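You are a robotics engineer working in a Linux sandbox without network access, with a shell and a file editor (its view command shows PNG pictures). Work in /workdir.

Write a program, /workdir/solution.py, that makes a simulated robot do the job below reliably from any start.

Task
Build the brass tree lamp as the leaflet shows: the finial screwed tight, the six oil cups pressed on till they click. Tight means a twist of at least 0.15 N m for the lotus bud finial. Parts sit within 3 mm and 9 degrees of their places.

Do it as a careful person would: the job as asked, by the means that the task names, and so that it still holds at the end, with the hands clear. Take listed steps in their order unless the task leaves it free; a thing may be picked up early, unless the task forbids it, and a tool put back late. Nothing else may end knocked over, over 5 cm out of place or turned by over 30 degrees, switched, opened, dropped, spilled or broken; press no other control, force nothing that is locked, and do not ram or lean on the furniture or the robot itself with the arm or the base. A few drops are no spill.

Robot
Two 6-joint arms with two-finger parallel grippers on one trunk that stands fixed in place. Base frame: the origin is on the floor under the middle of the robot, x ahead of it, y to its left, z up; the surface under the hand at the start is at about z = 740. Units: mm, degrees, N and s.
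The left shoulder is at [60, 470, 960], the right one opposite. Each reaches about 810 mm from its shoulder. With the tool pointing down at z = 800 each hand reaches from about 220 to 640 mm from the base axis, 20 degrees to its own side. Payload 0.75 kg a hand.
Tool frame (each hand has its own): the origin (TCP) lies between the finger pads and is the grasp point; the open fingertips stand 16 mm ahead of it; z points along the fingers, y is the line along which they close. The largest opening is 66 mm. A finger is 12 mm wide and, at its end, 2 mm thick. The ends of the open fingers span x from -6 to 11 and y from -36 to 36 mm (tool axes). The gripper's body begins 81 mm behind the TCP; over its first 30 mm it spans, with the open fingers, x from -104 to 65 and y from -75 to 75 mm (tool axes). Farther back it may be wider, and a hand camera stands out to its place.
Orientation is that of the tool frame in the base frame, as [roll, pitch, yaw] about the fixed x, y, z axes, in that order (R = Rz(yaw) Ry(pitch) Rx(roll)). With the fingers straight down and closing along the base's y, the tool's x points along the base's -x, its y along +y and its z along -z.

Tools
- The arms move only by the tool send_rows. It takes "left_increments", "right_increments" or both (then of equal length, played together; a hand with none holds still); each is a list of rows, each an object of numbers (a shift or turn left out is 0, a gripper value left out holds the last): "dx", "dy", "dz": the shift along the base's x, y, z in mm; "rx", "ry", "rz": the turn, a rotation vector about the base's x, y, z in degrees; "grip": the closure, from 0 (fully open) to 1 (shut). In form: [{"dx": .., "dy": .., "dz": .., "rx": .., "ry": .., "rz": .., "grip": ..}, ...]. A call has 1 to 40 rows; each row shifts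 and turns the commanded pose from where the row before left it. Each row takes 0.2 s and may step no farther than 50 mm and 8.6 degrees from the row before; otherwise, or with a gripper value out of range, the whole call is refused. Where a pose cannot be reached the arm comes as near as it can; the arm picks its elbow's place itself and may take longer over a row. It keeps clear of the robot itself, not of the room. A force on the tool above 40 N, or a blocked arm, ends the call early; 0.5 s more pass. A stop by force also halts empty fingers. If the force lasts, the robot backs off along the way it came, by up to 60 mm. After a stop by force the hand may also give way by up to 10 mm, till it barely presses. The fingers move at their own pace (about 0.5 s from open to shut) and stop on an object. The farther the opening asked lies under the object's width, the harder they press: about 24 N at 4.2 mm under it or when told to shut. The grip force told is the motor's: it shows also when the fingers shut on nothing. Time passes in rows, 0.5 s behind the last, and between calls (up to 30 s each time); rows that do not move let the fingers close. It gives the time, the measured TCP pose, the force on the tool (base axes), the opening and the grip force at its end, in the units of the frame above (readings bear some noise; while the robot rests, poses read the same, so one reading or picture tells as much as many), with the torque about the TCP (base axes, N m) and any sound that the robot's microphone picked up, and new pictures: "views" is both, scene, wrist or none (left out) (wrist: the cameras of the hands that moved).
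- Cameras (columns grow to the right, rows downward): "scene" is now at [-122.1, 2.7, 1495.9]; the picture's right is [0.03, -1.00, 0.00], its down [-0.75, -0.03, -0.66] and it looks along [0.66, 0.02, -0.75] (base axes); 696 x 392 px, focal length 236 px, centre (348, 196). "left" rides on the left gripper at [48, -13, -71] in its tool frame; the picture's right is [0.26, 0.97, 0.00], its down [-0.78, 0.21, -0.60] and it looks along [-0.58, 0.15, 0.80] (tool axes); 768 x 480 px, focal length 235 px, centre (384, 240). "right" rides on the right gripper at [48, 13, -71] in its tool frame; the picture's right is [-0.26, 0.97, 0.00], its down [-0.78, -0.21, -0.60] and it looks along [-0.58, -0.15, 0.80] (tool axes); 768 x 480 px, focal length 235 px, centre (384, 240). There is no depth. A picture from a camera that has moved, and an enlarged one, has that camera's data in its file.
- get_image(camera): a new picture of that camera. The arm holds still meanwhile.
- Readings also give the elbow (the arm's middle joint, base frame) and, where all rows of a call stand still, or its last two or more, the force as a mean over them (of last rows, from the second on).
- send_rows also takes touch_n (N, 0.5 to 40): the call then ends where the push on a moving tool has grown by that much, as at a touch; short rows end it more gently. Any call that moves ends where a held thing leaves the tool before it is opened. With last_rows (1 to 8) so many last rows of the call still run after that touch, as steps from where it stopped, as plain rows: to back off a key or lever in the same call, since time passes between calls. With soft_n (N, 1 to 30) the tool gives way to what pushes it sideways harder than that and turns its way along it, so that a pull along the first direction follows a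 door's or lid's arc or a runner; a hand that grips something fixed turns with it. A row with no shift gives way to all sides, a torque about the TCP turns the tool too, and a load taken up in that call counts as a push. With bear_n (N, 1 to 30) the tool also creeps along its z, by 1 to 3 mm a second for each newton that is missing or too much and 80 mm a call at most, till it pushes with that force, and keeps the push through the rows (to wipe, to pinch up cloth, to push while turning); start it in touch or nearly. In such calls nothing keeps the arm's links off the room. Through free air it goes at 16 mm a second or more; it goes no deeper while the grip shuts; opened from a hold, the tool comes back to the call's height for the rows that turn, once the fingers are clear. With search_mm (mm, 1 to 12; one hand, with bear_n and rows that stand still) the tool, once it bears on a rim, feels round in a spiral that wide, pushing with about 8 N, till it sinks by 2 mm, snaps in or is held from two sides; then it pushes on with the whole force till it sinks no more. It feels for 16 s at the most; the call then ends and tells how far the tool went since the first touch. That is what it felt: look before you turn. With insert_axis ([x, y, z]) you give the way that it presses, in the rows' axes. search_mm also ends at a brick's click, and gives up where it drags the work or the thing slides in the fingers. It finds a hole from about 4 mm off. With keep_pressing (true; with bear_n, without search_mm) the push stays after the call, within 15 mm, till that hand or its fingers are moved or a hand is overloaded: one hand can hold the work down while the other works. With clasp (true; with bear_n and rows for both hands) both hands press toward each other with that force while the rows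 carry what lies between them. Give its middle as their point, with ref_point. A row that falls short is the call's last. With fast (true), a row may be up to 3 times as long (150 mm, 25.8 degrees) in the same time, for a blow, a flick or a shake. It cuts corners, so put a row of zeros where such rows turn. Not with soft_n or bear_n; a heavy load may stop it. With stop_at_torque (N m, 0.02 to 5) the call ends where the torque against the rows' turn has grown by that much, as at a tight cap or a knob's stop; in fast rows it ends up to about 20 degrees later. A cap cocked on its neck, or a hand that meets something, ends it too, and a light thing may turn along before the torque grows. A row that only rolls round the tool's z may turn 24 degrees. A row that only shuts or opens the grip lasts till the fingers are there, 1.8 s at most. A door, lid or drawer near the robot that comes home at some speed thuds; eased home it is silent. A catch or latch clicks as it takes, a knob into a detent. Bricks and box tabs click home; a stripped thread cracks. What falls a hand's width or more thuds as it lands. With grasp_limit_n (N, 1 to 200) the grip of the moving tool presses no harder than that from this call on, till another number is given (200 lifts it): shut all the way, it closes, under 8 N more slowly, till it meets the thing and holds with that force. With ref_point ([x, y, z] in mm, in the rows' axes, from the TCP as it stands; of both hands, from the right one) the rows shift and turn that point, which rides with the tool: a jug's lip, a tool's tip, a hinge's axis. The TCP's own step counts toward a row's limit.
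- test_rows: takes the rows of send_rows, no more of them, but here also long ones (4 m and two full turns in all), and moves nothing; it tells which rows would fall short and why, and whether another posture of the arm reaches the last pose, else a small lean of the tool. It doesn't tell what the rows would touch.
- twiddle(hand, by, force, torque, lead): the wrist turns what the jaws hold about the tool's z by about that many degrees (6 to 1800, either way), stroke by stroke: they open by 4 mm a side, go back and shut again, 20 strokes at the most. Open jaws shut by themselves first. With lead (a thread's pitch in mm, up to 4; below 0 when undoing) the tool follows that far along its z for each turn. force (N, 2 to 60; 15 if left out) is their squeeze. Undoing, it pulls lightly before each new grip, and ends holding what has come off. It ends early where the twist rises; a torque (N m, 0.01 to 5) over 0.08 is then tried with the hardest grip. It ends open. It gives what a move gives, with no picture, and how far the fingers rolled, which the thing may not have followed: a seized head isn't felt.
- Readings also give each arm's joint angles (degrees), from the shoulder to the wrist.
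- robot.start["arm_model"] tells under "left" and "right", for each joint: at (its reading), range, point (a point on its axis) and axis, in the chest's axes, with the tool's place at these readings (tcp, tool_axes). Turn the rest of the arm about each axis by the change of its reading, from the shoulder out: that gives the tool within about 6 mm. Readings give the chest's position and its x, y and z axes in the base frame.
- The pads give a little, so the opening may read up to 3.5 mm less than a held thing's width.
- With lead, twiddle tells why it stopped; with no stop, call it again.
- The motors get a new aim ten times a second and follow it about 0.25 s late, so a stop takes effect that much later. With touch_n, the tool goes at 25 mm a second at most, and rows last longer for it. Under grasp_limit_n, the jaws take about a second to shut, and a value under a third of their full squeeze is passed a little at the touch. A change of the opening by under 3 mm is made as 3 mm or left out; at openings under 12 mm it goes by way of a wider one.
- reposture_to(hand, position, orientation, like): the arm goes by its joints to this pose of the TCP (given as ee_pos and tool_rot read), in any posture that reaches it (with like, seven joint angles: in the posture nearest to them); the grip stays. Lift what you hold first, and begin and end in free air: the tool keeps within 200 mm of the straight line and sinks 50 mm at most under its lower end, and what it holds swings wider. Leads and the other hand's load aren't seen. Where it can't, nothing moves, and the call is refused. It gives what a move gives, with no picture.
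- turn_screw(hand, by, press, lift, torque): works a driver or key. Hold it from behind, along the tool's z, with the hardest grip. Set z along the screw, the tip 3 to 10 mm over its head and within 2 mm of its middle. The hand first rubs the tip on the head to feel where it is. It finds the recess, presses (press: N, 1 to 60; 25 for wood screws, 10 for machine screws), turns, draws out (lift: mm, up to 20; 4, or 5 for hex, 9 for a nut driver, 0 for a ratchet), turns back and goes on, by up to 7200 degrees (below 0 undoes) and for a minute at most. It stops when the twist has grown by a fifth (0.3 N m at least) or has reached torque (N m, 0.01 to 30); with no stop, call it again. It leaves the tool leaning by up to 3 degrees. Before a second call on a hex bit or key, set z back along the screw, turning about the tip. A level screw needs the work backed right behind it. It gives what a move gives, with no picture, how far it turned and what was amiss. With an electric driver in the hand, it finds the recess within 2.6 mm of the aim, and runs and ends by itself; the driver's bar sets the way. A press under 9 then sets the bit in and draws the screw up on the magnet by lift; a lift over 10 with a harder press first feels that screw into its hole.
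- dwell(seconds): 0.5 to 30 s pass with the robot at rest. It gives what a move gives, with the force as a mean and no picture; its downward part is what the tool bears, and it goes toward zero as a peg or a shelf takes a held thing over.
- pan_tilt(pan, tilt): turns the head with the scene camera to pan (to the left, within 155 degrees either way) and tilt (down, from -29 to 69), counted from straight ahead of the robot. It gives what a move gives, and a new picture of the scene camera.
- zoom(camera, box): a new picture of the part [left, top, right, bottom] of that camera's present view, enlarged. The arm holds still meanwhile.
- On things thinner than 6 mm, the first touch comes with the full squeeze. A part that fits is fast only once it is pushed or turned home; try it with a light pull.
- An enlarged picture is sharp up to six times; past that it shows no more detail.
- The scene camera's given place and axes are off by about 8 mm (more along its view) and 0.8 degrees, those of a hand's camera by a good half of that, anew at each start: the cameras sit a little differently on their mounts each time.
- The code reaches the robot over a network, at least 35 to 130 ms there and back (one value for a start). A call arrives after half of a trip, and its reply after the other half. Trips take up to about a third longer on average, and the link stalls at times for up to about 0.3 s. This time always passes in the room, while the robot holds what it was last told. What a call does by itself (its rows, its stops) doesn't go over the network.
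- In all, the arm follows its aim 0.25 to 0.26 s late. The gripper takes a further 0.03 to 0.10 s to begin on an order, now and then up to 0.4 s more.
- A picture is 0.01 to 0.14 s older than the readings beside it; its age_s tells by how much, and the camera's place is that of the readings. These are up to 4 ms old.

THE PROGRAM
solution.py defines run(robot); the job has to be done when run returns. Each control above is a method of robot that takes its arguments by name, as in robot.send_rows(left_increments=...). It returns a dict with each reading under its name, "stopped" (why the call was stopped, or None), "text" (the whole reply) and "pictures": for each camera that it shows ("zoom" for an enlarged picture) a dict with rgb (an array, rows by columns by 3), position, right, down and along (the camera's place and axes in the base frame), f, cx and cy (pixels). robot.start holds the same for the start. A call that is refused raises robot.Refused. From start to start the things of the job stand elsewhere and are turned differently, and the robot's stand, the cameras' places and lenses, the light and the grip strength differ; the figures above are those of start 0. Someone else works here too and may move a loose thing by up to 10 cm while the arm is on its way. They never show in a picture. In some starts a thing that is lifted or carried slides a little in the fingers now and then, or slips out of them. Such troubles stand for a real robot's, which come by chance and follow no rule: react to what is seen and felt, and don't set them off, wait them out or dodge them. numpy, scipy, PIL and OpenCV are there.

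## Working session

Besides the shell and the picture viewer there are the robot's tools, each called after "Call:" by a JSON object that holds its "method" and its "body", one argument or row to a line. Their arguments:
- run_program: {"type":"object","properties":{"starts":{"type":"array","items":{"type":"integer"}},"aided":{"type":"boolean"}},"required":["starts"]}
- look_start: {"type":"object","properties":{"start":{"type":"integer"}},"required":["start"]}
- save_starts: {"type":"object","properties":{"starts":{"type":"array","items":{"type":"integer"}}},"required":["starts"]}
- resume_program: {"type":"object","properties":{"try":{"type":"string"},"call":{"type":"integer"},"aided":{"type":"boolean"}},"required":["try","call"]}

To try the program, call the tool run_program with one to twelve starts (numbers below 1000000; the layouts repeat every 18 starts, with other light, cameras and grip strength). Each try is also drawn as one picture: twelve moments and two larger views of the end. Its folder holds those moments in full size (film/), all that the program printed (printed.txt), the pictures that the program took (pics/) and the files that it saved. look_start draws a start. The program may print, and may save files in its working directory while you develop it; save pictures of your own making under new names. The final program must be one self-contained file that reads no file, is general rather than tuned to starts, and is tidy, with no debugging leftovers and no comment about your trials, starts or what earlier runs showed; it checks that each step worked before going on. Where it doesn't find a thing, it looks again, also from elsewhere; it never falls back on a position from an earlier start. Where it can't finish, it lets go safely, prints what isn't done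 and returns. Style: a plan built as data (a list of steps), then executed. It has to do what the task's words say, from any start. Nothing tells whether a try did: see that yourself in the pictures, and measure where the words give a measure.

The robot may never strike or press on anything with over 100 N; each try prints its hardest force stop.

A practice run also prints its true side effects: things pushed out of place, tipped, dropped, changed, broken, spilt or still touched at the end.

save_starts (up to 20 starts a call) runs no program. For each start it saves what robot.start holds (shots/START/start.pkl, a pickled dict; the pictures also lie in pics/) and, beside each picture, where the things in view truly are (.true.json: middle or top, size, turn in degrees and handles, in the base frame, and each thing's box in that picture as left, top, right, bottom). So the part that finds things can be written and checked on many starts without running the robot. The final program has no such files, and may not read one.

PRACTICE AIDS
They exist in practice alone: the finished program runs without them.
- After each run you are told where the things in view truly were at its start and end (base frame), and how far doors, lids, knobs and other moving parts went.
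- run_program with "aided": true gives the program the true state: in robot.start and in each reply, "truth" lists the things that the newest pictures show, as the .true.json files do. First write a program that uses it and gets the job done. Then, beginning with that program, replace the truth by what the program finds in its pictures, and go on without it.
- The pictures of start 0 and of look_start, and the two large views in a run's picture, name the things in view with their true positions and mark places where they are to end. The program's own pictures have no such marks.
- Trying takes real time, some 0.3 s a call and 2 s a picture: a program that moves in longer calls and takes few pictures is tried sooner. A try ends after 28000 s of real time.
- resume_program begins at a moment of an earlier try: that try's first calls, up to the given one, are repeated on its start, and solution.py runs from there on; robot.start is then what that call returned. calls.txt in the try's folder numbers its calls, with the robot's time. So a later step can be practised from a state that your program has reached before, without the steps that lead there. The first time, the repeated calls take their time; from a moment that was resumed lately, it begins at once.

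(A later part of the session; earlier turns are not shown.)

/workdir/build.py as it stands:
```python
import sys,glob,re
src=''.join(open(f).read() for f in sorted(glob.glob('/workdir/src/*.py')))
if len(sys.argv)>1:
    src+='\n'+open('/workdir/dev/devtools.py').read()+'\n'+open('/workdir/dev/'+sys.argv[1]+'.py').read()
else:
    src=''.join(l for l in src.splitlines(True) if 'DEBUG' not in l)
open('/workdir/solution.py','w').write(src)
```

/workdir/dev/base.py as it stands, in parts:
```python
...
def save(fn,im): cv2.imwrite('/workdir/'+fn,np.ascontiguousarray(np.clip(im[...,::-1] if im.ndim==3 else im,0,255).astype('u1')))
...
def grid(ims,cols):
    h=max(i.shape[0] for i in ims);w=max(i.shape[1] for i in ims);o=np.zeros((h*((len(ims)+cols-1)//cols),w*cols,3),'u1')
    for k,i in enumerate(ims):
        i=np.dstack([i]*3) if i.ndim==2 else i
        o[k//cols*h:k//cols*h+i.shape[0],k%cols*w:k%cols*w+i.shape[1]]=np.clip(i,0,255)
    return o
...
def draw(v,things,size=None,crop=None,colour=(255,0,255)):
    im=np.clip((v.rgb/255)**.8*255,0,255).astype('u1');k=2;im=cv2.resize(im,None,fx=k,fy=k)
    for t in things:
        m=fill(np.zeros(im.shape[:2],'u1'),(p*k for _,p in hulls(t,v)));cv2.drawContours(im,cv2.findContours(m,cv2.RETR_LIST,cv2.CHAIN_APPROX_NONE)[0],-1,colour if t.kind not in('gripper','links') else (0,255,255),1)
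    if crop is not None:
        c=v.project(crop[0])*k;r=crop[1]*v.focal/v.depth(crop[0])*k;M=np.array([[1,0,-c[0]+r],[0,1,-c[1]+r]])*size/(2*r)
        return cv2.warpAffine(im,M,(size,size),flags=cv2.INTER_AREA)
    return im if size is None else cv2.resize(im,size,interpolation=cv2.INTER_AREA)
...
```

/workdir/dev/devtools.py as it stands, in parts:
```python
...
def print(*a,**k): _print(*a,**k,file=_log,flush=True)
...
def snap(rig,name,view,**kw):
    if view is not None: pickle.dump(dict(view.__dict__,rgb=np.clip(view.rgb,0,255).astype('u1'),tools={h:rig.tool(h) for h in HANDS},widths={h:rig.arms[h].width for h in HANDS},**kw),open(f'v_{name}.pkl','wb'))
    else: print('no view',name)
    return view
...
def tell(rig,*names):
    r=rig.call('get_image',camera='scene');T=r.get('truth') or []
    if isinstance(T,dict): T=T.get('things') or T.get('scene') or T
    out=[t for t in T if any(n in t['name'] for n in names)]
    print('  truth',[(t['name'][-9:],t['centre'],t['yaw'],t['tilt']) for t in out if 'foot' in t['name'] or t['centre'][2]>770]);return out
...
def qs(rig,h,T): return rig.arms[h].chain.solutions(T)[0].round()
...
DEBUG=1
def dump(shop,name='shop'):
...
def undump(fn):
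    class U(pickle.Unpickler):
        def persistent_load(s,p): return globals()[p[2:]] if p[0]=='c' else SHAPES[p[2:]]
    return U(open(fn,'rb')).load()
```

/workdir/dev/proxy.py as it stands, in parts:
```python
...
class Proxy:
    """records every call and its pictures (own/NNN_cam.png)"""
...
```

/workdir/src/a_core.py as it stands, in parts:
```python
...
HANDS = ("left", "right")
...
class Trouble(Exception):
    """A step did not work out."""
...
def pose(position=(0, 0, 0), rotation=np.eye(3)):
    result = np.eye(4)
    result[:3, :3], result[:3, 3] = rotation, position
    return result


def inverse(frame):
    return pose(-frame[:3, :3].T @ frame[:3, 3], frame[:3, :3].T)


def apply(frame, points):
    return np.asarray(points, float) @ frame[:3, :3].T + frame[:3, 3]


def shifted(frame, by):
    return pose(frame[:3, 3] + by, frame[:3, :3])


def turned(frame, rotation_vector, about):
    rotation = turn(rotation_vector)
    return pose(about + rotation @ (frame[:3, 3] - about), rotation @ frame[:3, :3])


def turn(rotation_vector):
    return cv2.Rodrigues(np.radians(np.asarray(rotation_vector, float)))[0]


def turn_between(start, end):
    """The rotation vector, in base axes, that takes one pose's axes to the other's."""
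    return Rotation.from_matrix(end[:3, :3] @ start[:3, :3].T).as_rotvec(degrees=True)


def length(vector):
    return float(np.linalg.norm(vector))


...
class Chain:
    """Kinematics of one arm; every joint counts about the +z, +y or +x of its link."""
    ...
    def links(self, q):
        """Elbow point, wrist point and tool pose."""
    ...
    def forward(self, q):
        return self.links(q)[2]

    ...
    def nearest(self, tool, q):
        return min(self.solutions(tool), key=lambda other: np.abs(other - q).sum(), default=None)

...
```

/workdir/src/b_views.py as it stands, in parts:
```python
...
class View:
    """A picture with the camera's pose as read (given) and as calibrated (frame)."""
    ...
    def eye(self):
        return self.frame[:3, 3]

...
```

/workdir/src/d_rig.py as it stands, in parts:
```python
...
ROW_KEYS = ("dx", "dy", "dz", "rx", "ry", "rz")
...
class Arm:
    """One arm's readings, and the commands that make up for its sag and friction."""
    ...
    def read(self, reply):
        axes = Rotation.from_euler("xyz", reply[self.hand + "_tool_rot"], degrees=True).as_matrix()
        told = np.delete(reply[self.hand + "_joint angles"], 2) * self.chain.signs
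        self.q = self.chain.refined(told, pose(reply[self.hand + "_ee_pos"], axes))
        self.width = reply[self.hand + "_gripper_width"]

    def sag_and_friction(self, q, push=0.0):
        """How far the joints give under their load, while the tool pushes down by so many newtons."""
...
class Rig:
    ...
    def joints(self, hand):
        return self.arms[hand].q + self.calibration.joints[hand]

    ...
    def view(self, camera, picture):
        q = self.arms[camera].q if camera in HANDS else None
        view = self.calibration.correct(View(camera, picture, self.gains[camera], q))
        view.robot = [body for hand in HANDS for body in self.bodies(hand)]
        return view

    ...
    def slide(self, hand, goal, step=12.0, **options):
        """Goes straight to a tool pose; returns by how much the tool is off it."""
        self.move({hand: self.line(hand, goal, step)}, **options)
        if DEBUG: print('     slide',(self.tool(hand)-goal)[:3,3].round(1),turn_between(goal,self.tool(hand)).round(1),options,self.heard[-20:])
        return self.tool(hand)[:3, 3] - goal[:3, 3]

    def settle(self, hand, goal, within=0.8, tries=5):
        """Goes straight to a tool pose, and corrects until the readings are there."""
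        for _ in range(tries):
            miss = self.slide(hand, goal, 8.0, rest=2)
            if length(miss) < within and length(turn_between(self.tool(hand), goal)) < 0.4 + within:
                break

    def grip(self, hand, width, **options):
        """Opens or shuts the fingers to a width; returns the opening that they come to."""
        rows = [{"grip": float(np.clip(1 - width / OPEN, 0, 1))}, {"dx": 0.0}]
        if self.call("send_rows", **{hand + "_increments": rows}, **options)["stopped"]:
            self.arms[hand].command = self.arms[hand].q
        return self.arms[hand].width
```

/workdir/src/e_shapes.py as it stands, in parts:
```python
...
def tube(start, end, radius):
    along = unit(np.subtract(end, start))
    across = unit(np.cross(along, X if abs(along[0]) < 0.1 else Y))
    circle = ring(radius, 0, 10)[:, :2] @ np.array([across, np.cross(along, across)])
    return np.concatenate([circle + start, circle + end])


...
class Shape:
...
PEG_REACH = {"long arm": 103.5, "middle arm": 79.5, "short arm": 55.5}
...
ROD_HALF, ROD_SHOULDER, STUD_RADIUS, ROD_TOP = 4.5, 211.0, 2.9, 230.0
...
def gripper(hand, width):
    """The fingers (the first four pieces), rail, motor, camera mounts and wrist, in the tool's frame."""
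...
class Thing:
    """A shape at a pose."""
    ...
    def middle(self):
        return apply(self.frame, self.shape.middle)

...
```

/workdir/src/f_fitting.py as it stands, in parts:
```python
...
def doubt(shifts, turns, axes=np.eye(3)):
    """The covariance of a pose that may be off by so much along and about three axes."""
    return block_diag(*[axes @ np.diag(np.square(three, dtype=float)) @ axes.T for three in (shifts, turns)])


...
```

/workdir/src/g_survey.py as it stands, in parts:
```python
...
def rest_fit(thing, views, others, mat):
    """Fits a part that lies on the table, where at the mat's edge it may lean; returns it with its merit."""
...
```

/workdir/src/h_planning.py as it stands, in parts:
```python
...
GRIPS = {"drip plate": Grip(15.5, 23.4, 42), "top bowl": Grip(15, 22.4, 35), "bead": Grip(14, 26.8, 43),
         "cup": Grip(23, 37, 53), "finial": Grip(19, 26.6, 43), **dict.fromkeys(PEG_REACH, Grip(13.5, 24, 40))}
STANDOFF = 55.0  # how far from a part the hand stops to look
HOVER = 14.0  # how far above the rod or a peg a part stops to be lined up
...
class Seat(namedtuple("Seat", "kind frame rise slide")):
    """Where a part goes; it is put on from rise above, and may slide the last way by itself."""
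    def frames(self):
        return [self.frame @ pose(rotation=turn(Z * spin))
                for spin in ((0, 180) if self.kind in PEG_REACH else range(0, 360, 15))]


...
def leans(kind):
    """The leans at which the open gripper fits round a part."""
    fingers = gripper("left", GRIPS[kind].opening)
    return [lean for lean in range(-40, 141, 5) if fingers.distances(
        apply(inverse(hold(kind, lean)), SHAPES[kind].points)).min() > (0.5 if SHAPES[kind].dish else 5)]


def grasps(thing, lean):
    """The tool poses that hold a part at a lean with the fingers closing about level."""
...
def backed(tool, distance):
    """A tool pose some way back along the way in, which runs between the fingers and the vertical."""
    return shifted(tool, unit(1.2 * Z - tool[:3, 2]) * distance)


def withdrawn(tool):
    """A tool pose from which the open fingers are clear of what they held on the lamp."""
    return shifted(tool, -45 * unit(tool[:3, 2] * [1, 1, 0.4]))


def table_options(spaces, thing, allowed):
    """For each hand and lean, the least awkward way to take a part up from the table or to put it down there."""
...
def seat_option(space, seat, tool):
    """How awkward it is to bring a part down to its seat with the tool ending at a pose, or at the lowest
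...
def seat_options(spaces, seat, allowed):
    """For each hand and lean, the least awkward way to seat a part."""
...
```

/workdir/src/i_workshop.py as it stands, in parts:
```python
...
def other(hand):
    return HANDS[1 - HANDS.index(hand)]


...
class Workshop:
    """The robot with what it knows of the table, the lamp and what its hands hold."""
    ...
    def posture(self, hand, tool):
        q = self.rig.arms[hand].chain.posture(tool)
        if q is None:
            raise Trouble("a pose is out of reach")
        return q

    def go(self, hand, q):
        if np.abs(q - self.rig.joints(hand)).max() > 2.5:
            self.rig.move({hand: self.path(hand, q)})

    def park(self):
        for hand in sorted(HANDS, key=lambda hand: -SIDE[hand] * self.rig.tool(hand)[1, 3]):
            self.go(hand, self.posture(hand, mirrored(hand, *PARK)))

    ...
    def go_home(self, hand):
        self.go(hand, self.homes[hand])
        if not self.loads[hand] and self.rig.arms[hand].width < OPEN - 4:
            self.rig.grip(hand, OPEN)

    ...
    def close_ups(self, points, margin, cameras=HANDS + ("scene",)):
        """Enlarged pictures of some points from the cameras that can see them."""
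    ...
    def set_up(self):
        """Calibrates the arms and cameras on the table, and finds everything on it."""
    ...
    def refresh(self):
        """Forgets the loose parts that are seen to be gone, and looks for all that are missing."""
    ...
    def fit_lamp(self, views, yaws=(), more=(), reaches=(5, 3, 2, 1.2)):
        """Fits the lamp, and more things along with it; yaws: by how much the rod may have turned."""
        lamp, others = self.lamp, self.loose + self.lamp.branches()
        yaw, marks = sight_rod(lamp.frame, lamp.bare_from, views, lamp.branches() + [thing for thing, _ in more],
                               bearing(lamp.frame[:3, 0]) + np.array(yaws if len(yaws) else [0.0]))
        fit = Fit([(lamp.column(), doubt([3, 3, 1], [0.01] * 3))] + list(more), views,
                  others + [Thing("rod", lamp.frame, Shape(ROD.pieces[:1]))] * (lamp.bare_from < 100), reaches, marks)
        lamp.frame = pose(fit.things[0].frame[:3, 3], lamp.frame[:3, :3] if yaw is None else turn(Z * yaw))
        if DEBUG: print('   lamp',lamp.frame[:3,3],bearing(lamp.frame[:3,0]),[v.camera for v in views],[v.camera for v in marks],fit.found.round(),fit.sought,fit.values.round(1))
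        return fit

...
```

```bash
cd /workdir; sed -i 's/\* (lamp.bare_from < 100), reaches/* int(lamp.bare_from < 100), reaches/' src/i_workshop.py
cat > src/j_skills.py <<'E'


# ---------------------------------------------------------------- taking parts up and putting them down

def nearest_grasp(thing, lean, option):
    """The grasp of a part, as it is now seen, that is most like a planned one."""
    tool = min(grasps(thing, lean), key=lambda tool: length(turn_between(tool, option.tool)))
    return shifted(tool, Z * option.above)


def look_closely(shop, thing):
    """Refines where a loose part lies; if it isn't there as believed, takes note of what is seen instead."""
    others = shop.things(but=thing)
    views = shop.close_ups(thing.middle[None], thing.shape.radius + 14)
    if DEBUG: [snap(shop.rig,f'{shop.rig.robot._n}_{v.camera}',v,things=[(thing.kind,thing.frame)]) for v in views]
    fit = rest_fit(thing, views, others, shop.mat)
    if DEBUG: print('   closely',thing.kind,[v.camera for v in views],fit.thing.middle.round(1),(fit.thing.middle-thing.middle).round(1),round(fit.thing.tilt,1),round(fit.support,2),fit.sought,round(fit.merit))
    if fit.support < 0.4:
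        shop.loose.remove(thing)
        raise Trouble(f"the {thing.kind} is not where it was")
    thing.frame = fit.thing.frame


def squared_up(load):
    """A part's pose in the tool's frame, once the pads have centred it between them."""
    axis = load.frame[:3, 2]
    frame = turned(load.frame, np.degrees(np.cross(axis, axis * [1, 0, 1])), load.middle)
    if load.kind in PEG_REACH:
        frame = turned(frame, np.degrees(np.cross(frame[:3, 0], frame[:3, 0] * [1, 0, 1])), load.middle)
    return Thing(load.kind, shifted(frame, -Y * apply(frame, Z * GRIPS[load.kind].height)[1]))


def check_grip(shop, hand):
    load = shop.loads[hand]
    if not -5 < shop.rig.arms[hand].width - GRIPS[load.kind].width < 3:
        raise Trouble(f"the {load.kind} is not properly in the fingers")


def take(shop, thing, lean, option):
    rig, hand, tool = shop.rig, option.hand, option.tool
    shop.go_home(other(hand))
    shop.go(hand, shop.posture(hand, backed(tool, STANDOFF)))
    rig.grip(hand, GRIPS[thing.kind].opening)
    for far in (STANDOFF, 18):
        rig.settle(hand, backed(tool, far), 3.0)
        look_closely(shop, thing)
        tool = nearest_grasp(thing, lean, option)
    rig.settle(hand, backed(tool, 7), 1.5)
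    rig.settle(hand, tool, 1.0)
    shop.loose.remove(thing)
    shop.loads[hand] = squared_up(Thing(thing.kind, inverse(rig.tool(hand)) @ thing.frame))
    rig.grip(hand, 0)
    if DEBUG: print('   gripped',rig.arms[hand].width,(inverse(rig.tool(hand)) @ thing.frame-shop.loads[hand].frame)[:3,3])
    check_grip(shop, hand)
    rig.slide(hand, shifted(tool, Z * 20), 6.0, rest=0)
    rig.slide(hand, shifted(backed(tool, STANDOFF), Z * 10))
    check_grip(shop, hand)


def choose(shop, seat):
    """The loose part of the seat's kind, and the grasp, that bring it there most easily."""
    every = [(hand, lean) for hand in HANDS for lean in leans(seat.kind)]
    things = sorted((thing for thing in shop.loose if thing.kind == seat.kind),
                    key=lambda thing: length(thing.middle - shop.lamp.frame[:3, 3]))
    for thing in things:
        spaces = shop.spaces(shop.things(but=thing))
        takes = table_options(spaces, thing, every)
        seats = seat_options(spaces, seat, takes)
        if DEBUG: print('  choose',thing.kind,thing.middle.round(),{k[0][0]+str(k[1]):(round(takes[k].cost,1),round(seats[k].cost,1),round(seats[k].above)) for k in seats})
        if seats:
            key = min(seats, key=lambda key: takes[key].cost + 1.5 * seats[key].cost)
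            return thing, key[1], takes[key]
    raise Trouble(f"no {seat.kind} can be brought to its place")


# ---------------------------------------------------------------- putting parts on the lamp

def plan_seating(shop, hand, seat):
    """The best way to seat the part as the hand now holds it."""
    space, load = shop.space(hand, shop.things()), shop.loads[hand]
    option = min(seat_option(space, seat, frame @ inverse(load.frame)) for frame in seat.frames())
    if option.cost == np.inf:
        raise Trouble(f"the {seat.kind} can't be seated as it is held")
    return option


def load_doubt(shop, hand):
    """The pads keep a part centred and square; it may have slid and pivoted between them."""
    return doubt([2.0, 0.7, 2.0], [0.5, 2.5, 0.5], shop.rig.tool(hand)[:3, :3])


def sight_load_on_rod(shop, hand):
    """Measures how the held part stands to the rod."""
    held = shop.held(hand)
    views = shop.close_ups(np.array([held.middle, apply(shop.lamp.frame, Z * (ROD_TOP - 60))]),
                           min(held.shape.radius, 70) + 5)
    if DEBUG: [snap(shop.rig,f'{shop.rig.robot._n}_{v.camera}',v,things=[(held.kind,held.frame)]) for v in views]
    fit = shop.fit_lamp(views, more=[(held, load_doubt(shop, hand))], reaches=(4, 2.5, 1.5, 1.0))
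    if DEBUG: print('   load',held.kind,round(fit.support,2),np.sqrt(np.diag(fit.covariance))[:12].round(1))
    shop.loads[hand] = Thing(held.kind, inverse(shop.rig.tool(hand)) @ fit.thing.frame)


def thread(shop, hand, step):
    """Lowers the held part down the rod."""
    rig, seat = shop.rig, step.seat(shop.lamp)
    option = plan_seating(shop, hand, seat)
    place = inverse(shop.lamp.frame) @ option.tool @ shop.loads[hand].frame

    def tool_at(height):
        return shifted(shop.lamp.frame @ place @ inverse(shop.loads[hand].frame), Z * height)

    shop.go(hand, shop.posture(hand, tool_at(seat.rise + HOVER)))
    for height in (HOVER - 4, 3):
        rig.settle(hand, tool_at(seat.rise + height), 1.5 if height > 3 else 0.7)
        check_grip(shop, hand)
        sight_load_on_rod(shop, hand)
    rig.settle(hand, tool_at(seat.rise + 1), 0.7)
    for height in [seat.rise - 10, seat.rise - 22] + list(np.arange(seat.rise - 40, option.above + 12, -35)) + [option.above + 1]:
        if height > option.above:
            lag = rig.slide(hand, tool_at(height), 4.0 if height > seat.rise - 45 else 9.0, touching=True, rest=2)[2]
            if DEBUG: tell(rig,'foot',seat.kind.split()[0] if seat.kind in PEG_REACH else seat.kind)
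            if lag > 6:
                raise Trouble(f"the {seat.kind} sticks on the rod")
    rig.grip(hand, GRIPS[seat.kind].opening)
    shop.lamp.parts.append(Thing(seat.kind, place))
    shop.loads[hand] = None
    rig.slide(hand, withdrawn(rig.tool(hand)))


class Step(namedtuple("Step", "kind skill height yaw side", defaults=(0, 0))):
    """A part, how it is put on, and the height of its underside over that of the foot."""

    def seat(self, lamp):
        frame = lamp.frame @ pose(Z * self.height, turn(Z * self.yaw))
        return Seat(self.kind, frame, ROD_TOP - self.height, max(ROD_SHOULDER - 25 - self.height, 0))


PLAN = [
    Step("drip plate", thread, 32),
    Step("bead", thread, 50),
    Step("long arm", thread, 76),
    Step("bead", thread, 92),
    Step("middle arm", thread, 118, 90),
    Step("bead", thread, 134),
    Step("short arm", thread, 160),
    Step("bead", thread, 176),
    Step("top bowl", thread, 202),
]
E
cat > dev/exp7.py <<'E'
def run(robot):
    rs=open('/workdir/dev/resume.txt').read().split()
    if rs:
        shop=undump(f'/workdir/runs/{rs[0]}/shop{rs[1]}.pkl');shop.rig.robot=Proxy(robot);first=int(rs[1])
    else:
        shop=Workshop(Proxy(robot));shop.set_up();first=0
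        pickle.dump((shop.rig.calibration.joints,shop.rig.calibration.mounts),open('cal.pkl','wb'))
    for i,step in list(enumerate(PLAN))[first:]:
        dump(shop,f'shop{i}');print('STEP',i,step.kind,'call',shop.rig.robot._n,'cpu',round(time.process_time()))
        for attempt in range(3):
            try:
                shop.refresh();thing,lean,option=choose(shop,step.seat(shop.lamp))
                take(shop,thing,lean,option);step.skill(shop,option.hand,step);shop.go_home(option.hand);break
            except Trouble as t:
                print('TROUBLE',t)
                if any(shop.loads.values()): return
                shop.park()
    dump(shop,f'shop{i+1}');print('END call',shop.rig.robot._n)
E
python3 - <<'E'
p='/workdir/dev/devtools.py';s=open(p).read()
s=s.replace("dict(view.__dict__,rgb=np.clip(view.rgb,0,255).astype('u1'),","dict({k:x for k,x in view.__dict__.items() if k not in('robot','brass')},qs={h:rig.joints(h) for h in HANDS},")
open(p,'w').write(s)
E
: > dev/resume.txt; python3 build.py exp7
```

```text
(no output)
```

Call:
{"method": "run_program", "body": {
  "starts": [5],
  "aided": true
}}

```text
start 5: the program ran to its end; ended at 116 s after 70 calls; force stops 0; side effects: lamp plate is still touched; lamp plate does not stay where it was left; picture: runs/015_start5/film.png
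truly, at the start (base frame, mm): tree lamp foot middle [529.0, 3.0, 864.0], turned -111.0 degrees; brass drip plate middle [590.0, -155.0, 758.0], turned -90.0 degrees; brass spacer bead middle [579.0, 367.0, 762.0], turned 76.0 degrees; long cross arm middle [510.0, 145.0, 761.0], turned 0.0 degrees; brass spacer bead middle [454.0, 306.0, 762.0], turned -139.0 degrees; middle cross arm middle [525.0, 215.0, 761.0], turned 0.0 degrees; brass spacer bead middle [497.0, 360.0, 762.0], turned -101.0 degrees; short cross arm middle [605.0, 294.0, 761.0], turned 179.0 degrees; brass spacer bead middle [349.0, 269.0, 762.0], turned 77.0 degrees; brass top bowl middle [584.0, -285.0, 757.0], turned 18.0 degrees; lotus bud finial middle [584.0, -368.0, 762.0], turned -72.0 degrees; brass oil cup middle [416.0, -393.0, 755.0], turned 0.0 degrees; brass oil cup middle [466.0, -262.0, 762.0], turned 42.0 degrees; brass oil cup middle [473.0, -402.0, 754.0], turned -101.0 degrees; brass oil cup middle [468.0, -189.0, 762.0], turned -30.0 degrees; brass oil cup middle [389.0, -17.0, 762.0], turned -154.0 degrees
truly, at the end (base frame, mm): tree lamp foot middle [529.0, 3.0, 864.0], turned -111.0 degrees; brass drip plate middle [529.0, 2.0, 921.0], turned 14.0 degrees; brass spacer bead middle [579.0, 367.0, 762.0], turned 76.0 degrees; long cross arm middle [510.0, 145.0, 761.0], turned 0.0 degrees; brass spacer bead middle [454.0, 306.0, 762.0], turned -139.0 degrees; middle cross arm middle [525.0, 215.0, 761.0], turned 0.0 degrees; brass spacer bead middle [497.0, 360.0, 762.0], turned -101.0 degrees; short cross arm middle [605.0, 294.0, 761.0], turned 179.0 degrees; brass spacer bead middle [349.0, 269.0, 762.0], turned 77.0 degrees; brass top bowl middle [584.0,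 -285.0, 757.0], turned 18.0 degrees; lotus bud finial middle [586.0, -368.0, 762.0], turned 17.0 degrees; brass oil cup middle [416.0, -393.0, 755.0], turned 0.0 degrees; brass oil cup middle [466.0, -262.0, 762.0], turned 42.0 degrees; brass oil cup middle [473.0, -402.0, 754.0], turned -101.0 degrees; brass oil cup middle [468.0, -189.0, 762.0], turned -30.0 degrees; brass oil cup middle [389.0, -17.0, 762.0], turned -154.0 degrees
```

```bash
cd /workdir; cat > lg <<'E'
#!/bin/bash
sed 's/np.float64//g; s/np.int64//g; s/array//g; s/  */ /g' /workdir/runs/$1*/log.txt | cut -c1-${2:-260}
E
chmod +x lg; ./lg 015 | sed -n '/STEP 0/,$p'; ./lg 015 | grep -B3 'STEP 0'
```

```text
STEP 0 drip plate call 24 cpu 20
 choose drip plate [ 590. -155. 758.] {'r-40': ((1.8), (6.3), 107), 'r-35': ((1.8), (6.6), 107), 'r35': ((1.8), (4.2), 61), 'r40': ((1.9), (3.7), 61), 'r45': ((1.9), (3.7), 61), 'r50': ((2.0), (3.7), 46), 'r55': ((2.0), (2.1), 15), 'r60': ((2.1), (2.1), 15)}
 slide [-0.1 1.8 -0.1] [ 0.3 -0.3 0.2] {'rest': 2} 
 closely drip plate ['left', 'right'] [ 589.1 -154.6 756.7] [-0.7 0.7 -0.8] 0.1 0.84 [237.] 9580
 slide [ 0.2 -0.3 -0.5] [ 0.2 0.2 -0.4] {'rest': 2} 
 closely drip plate ['right'] [ 592.2 -156.3 755.8] [ 3.1 -1.7 -0.9] 0.1 0.83 [158.] 4103
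 slide [ 0.9 -0.2 0.5] [-0.2 0. 0. ] {'rest': 2} 
 slide [1.1 0.8 1.6] [ 0.1 -0. -0.1] {'rest': 2} 
 slide [1.9 0.9 2.2] [ 0.2 -0.4 -0.1] {'rest': 2} 
 slide [0.9 0.2 0.4] [ 0.1 -0.2 -0. ] {'rest': 2} 
 slide [-0.1 -0.2 0. ] [-0.1 -0. -0. ] {'rest': 2} 
 gripped 22.0 [-0.33 0.57 0.34]
 slide [ -3.4 -3.3 -12. ] [-0.6 1. -0.1] {'rest': 0} 
 slide [-1.1 -0.1 -1.2] [-0.3 0.4 -0. ] {} 
 slide [-0.2 -0. -0.9] [-0.1 0.1 0.1] {'rest': 2} 
rod [('left', (69.0), (10.3), (0.1)), ('right', (69.0), (4.5), (0.1)), ('scene', (69.0), (10.7), (-0.3))]
 lamp [528.91 4.15 749.61] 69.0 ['left', 'right', 'scene'] ['left', 'right', 'scene'] [ 0. 279.] [ 0. 334.] [ 0.2 1.3 0. -0. 0. -0. -0.2 -0.7 1.4 2.2 0.2 0. -0.6 0.4 0. -0. 1.6 0.2]
 load drip plate 0.8 [0.4 0.9 1. 0. 0. 0. 0.6 0.9 0.6 0.7 0.4 0.5]
 slide [-0.3 0.3 -4.1] [-0.1 0.6 -0. ] {'rest': 2} 
 slide [ 0.5 1.2 -3.9] [-0.1 -0.1 -0. ] {'rest': 2} 
 slide [ 0.3 1.2 -2.1] [-0. 0.1 -0.2] {'rest': 2} 
 slide [-0. 0.7 -0.1] [ 0. -0. -0.1] {'rest': 2} 
rod [('left', (69.0), (10.7), (-0.4)), ('right', (69.0), (3.2), (0.2)), ('scene', (69.0), (10.7), (-1.6))]
 lamp [528.78 4.23 749.61] 69.0 ['left', 'right', 'scene'] ['left', 'right', 'scene'] [ 0. 274.] [ 0. 327.] [-0.1 0.1 -0. 0. 0. -0. -0.2 -0.2 0.1 0.2 0.3 0. -0.4 0.4 0. -0.1 1.7 0.3]
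 load drip plate 0.8 [0.4 0.9 1. 0. 0. 0. 0.6 0.9 0.6 0.7 0.4 0.5]
 slide [-1. -1.1 -1.4] [-0.4 0.3 0.1] {'rest': 2} 
 slide [-0.8 -0.9 -0.3] [-0.2 0.1 0.2] {'rest': 2} 
 slide [ 0.1 -0.1 2.5] [ 0.2 -0.1 -0. ] {'rest': 2} 
 slide [0.6 0. 0.6] [ 0. -0.2 -0. ] {'rest': 2} 
 slide [-0.3 -0. -0. ] [0. 0.2 0.1] {'rest': 2} 
 slide [-0.7 -0.7 -0.5] [ 0. 0.3 -0.1] {'touching': True, 'rest': 2} 
 truth [('lamp foot', [529.0, 3.0, 864.0], -111.0, 0), ('rip plate', [528.0, 1.0, 979.0], 14.0, 2)]
 slide [-0.5 -0.8 1.8] [-0. 0. -0.1] {'touching': True, 'rest': 2} 
 truth [('lamp foot', [529.0, 3.0, 864.0], -111.0, 0), ('rip plate', [528.0, 1.0, 969.0], 14.0, 2)]
 slide [-0.3 0.2 4.4] [ 0.3 -0.3 -0.1] {'touching': True, 'rest': 2} 
 truth [('lamp foot', [529.0, 3.0, 864.0], -111.0, 0), ('rip plate', [529.0, 2.0, 954.0], 14.0, 2)]
 slide [-0.2 0.1 6.7] [ 0.7 -0.5 -0.4] {'touching': True, 'rest': 2} 
 truth [('lamp foot', [529.0, 3.0, 864.0], -111.0, 0), ('rip plate', [529.0, 2.0, 921.0], 14.0, 2)]
TROUBLE the drip plate sticks on the rod
248 ('bead', ([349., 268., 762.]), 4, (0.74), ([331.]))
rod [('left', (70.5), (6.3), (2.2)), ('right', (68.5), (7.2), (-1.0)), ('scene', (69.5), (7.7), (-0.4))]
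 lamp [528.71 2.83 749.61] 69.0 ['left', 'right', 'scene'] ['left', 'right', 'scene'] [244.] [385.] [ 1.6 -0.1 0. 0. -0. -0. 0.7 -0.1 0.4 -0.1 0.3 -0.5]
STEP 0 drip plate call 24 cpu 20
```

```bash
cd /workdir/dev; cat > t19.py <<'E'
from base import *
L=load(sys.argv[1],rgb=False);h=sys.argv[2];arm=Arm(h,L[0]['r']);T=arm.chain.forward(arm.command);qc=arm.command;n0=int(sys.argv[3])
for e in L[1:]:
    if 'r' not in e or 'left_ee_pos' not in e['r']: continue
    q0=arm.q;arm.read(e['r']);rows=e['kw'].get(h+'_increments',[]);qc0=qc
    for r in rows:
        T=pose(T[:3,3]+[r.get(k,0) for k in ROW_KEYS[:3]],turn([r.get(k,0) for k in ROW_KEYS[3:]])@T[:3,:3]);qc=arm.chain.nearest(T,qc)
    sag,band=arm.sag_and_friction(arm.q)
    f=lambda v:' '.join('%6.2f'%x for x in v)
    if e['n']>=n0: print(e['n'],'%5.1f'%e['r']['time_s'],'%2d'%len(rows),'dcmd',f((qc-qc0)[:3]),'dq',f((arm.q-q0)[:3]),'off',f(qc-arm.q+sag),'band %.2f'%band[1])
E
python3 t19.py 015 right 31
```

```text
31  74.4 17 dcmd  20.27  56.69 -31.81 dq  20.23  57.15 -31.97 off   0.06   1.04  -0.38  -0.24  -0.03   0.14 band 1.16
32  75.6  2 dcmd   0.00   0.00   0.00 dq   0.02   0.04  -0.11 off   0.04   1.01  -0.27  -0.26  -0.06   0.14 band 1.16
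33  76.8  3 dcmd  -0.30   0.12  -0.36 dq  -0.06   0.16  -0.27 off  -0.19   0.96  -0.35   0.14   0.26  -0.36 band 1.16
36  78.9  7 dcmd  -1.25   6.48  -5.74 dq  -1.29   6.57  -6.10 off  -0.15   0.92   0.01  -0.46   0.06   0.40 band 1.19
38  80.3  4 dcmd  -0.71   2.39  -2.70 dq  -0.74   2.32  -2.59 off  -0.12   1.01  -0.10  -0.57   0.20   0.31 band 1.20
39  81.5  3 dcmd  -0.29   1.07  -0.83 dq  -0.24   1.05  -1.03 off  -0.17   1.04   0.10  -0.87  -0.36   0.80 band 1.20
40  82.6  3 dcmd   0.26  -0.44   0.76 dq  -0.02   0.02   0.00 off   0.11   0.58   0.86  -0.76  -0.45   0.73 band 1.20
41  83.8  3 dcmd   0.04  -0.65   0.44 dq   0.00   0.04   0.24 off   0.15  -0.11   1.05  -0.35  -0.47   0.23 band 1.20
42  85.0  3 dcmd   0.04  -1.16   0.21 dq   0.04  -0.11   0.27 off   0.14  -1.16   0.99  -0.26  -0.50   0.15 band 1.20
43  86.1  2 dcmd   0.00   0.00   0.00 dq   0.02  -0.08   0.17 off   0.12  -1.08   0.82  -0.23  -0.48   0.05 band 1.20
44  87.5  4 dcmd  -0.30  -2.79   0.99 dq  -0.07  -1.61   1.09 off  -0.12  -2.27   0.72  -0.44   0.10   0.05 band 1.20
45  89.2  6 dcmd   2.60  -7.33   4.37 dq   2.40  -7.40   4.18 off   0.08  -2.26   0.92  -0.55  -0.06   0.38 band 1.17
46  96.2 28 dcmd -12.97  -3.85 -26.19 dq -12.92  -7.23 -24.93 off   0.03   1.20  -0.26   0.65   0.29   0.07 band 1.21
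47  97.4  3 dcmd   0.07  -1.67   1.75 dq   0.06   0.02   1.57 off   0.04  -0.50  -0.09   0.70   0.07   0.00 band 1.21
51  98.8  3 dcmd   0.62   2.93  -2.41 dq   0.60   1.45  -1.66 off   0.06   0.99  -0.84   0.08   0.43   0.34 band 1.22
52 100.0  3 dcmd   0.02  -2.40  -0.04 dq   0.13  -0.02  -0.00 off  -0.05  -1.39  -0.88   0.13   0.43   0.18 band 1.22
53 101.1  3 dcmd  -0.30  -0.35  -0.00 dq   0.01  -0.14  -0.02 off  -0.36  -1.61  -0.86   0.51   0.91   0.38 band 1.22
54 102.3  3 dcmd  -0.12  -0.22   0.25 dq  -0.04  -0.23   0.07 off  -0.44  -1.60  -0.69   0.52   1.14  -0.09 band 1.21
58 103.7  3 dcmd   0.26  -0.05   0.89 dq   0.00  -0.13   0.55 off  -0.19  -1.52  -0.35   0.38   0.37  -0.28 band 1.21
59 104.8  3 dcmd   0.06   1.34  -0.70 dq  -0.02  -0.03  -0.06 off  -0.11  -0.15  -0.99   0.65   0.10  -0.26 band 1.21
60 106.0  3 dcmd   0.04   1.00  -0.10 dq   0.01   0.00  -0.32 off  -0.07   0.85  -0.77   0.61  -0.00   0.06 band 1.21
61 107.2  3 dcmd   0.02   0.11   0.81 dq   0.00   0.18  -0.03 off  -0.06   0.78   0.08   0.31   0.02  -0.32 band 1.21
62 108.3  3 dcmd   0.02  -0.57   0.14 dq  -0.00   0.00   0.09 off  -0.03   0.21   0.12   0.55   0.12   0.13 band 1.21
63 109.9  5 dcmd   0.03   0.75   1.87 dq  -0.01  -0.00   2.19 off   0.01   0.96  -0.19   0.50   0.00  -0.41 band 1.21
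65 111.5  5 dcmd  -0.00   0.31   1.73 dq   0.02   0.18   1.53 off  -0.01   1.09   0.01   0.77  -0.04  -0.56 band 1.21
67 113.5  7 dcmd  -0.00   0.66   2.25 dq   0.07   0.51   2.22 off  -0.08   1.24   0.03   0.54   0.28  -0.37 band 1.21
69 115.5  7 dcmd  -0.30   1.87   3.34 dq  -0.02   1.57   3.69 off  -0.36   1.54  -0.32   0.04   0.65  -0.06 band 1.22
```

```bash
cd /workdir/dev; cat >> base.py <<'E'
def loadsnaps(run,n0,n1=None):
    d=glob.glob(f'/workdir/runs/{run}*')[0];out=[];st=load(run,rgb=False)[0]['r'];ch={h:Chain(h,st) for h in HANDS}
    for f in sorted(glob.glob(d+'/v_*.pkl'),key=lambda f:int(f.split('/v_')[1].split('_')[0])):
        n=int(f.split('/v_')[1].split('_')[0])
        if n0<=n<=(n1 or n0):
            v=View.__new__(View);v.__dict__=pickle.load(open(f,'rb'));v.n=n;v.robot=[]
            for h in HANDS:
                e,w,t=ch[h].links(v.qs[h]);v.robot+=[Thing('gripper',t,gripper(h,round(v.widths[h]))),Thing('links',np.eye(4),Shape([tube(ch[h].shoulder,e,42),tube(e,w,42)]))]
            v.things=[Thing(k,f) for k,f in v.things];out.append(v)
    return out
E
cat > show.py <<'E'
from base import *
V=loadsnaps(sys.argv[1],int(sys.argv[2]),int(sys.argv[3]));w=int(sys.argv[4]) if len(sys.argv)>4 else 440
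print([(v.n,v.camera) for v in V])
save('m.png',grid([draw(v,v.things,(w,w*5//8)) for v in V],1320//w))
E
python3 show.py 015 35 57
```

```text
[(35, 'right'), (35, 'left'), (37, 'right'), (50, 'scene'), (50, 'right'), (50, 'left'), (57, 'scene'), (57, 'left'), (57, 'right')]
```

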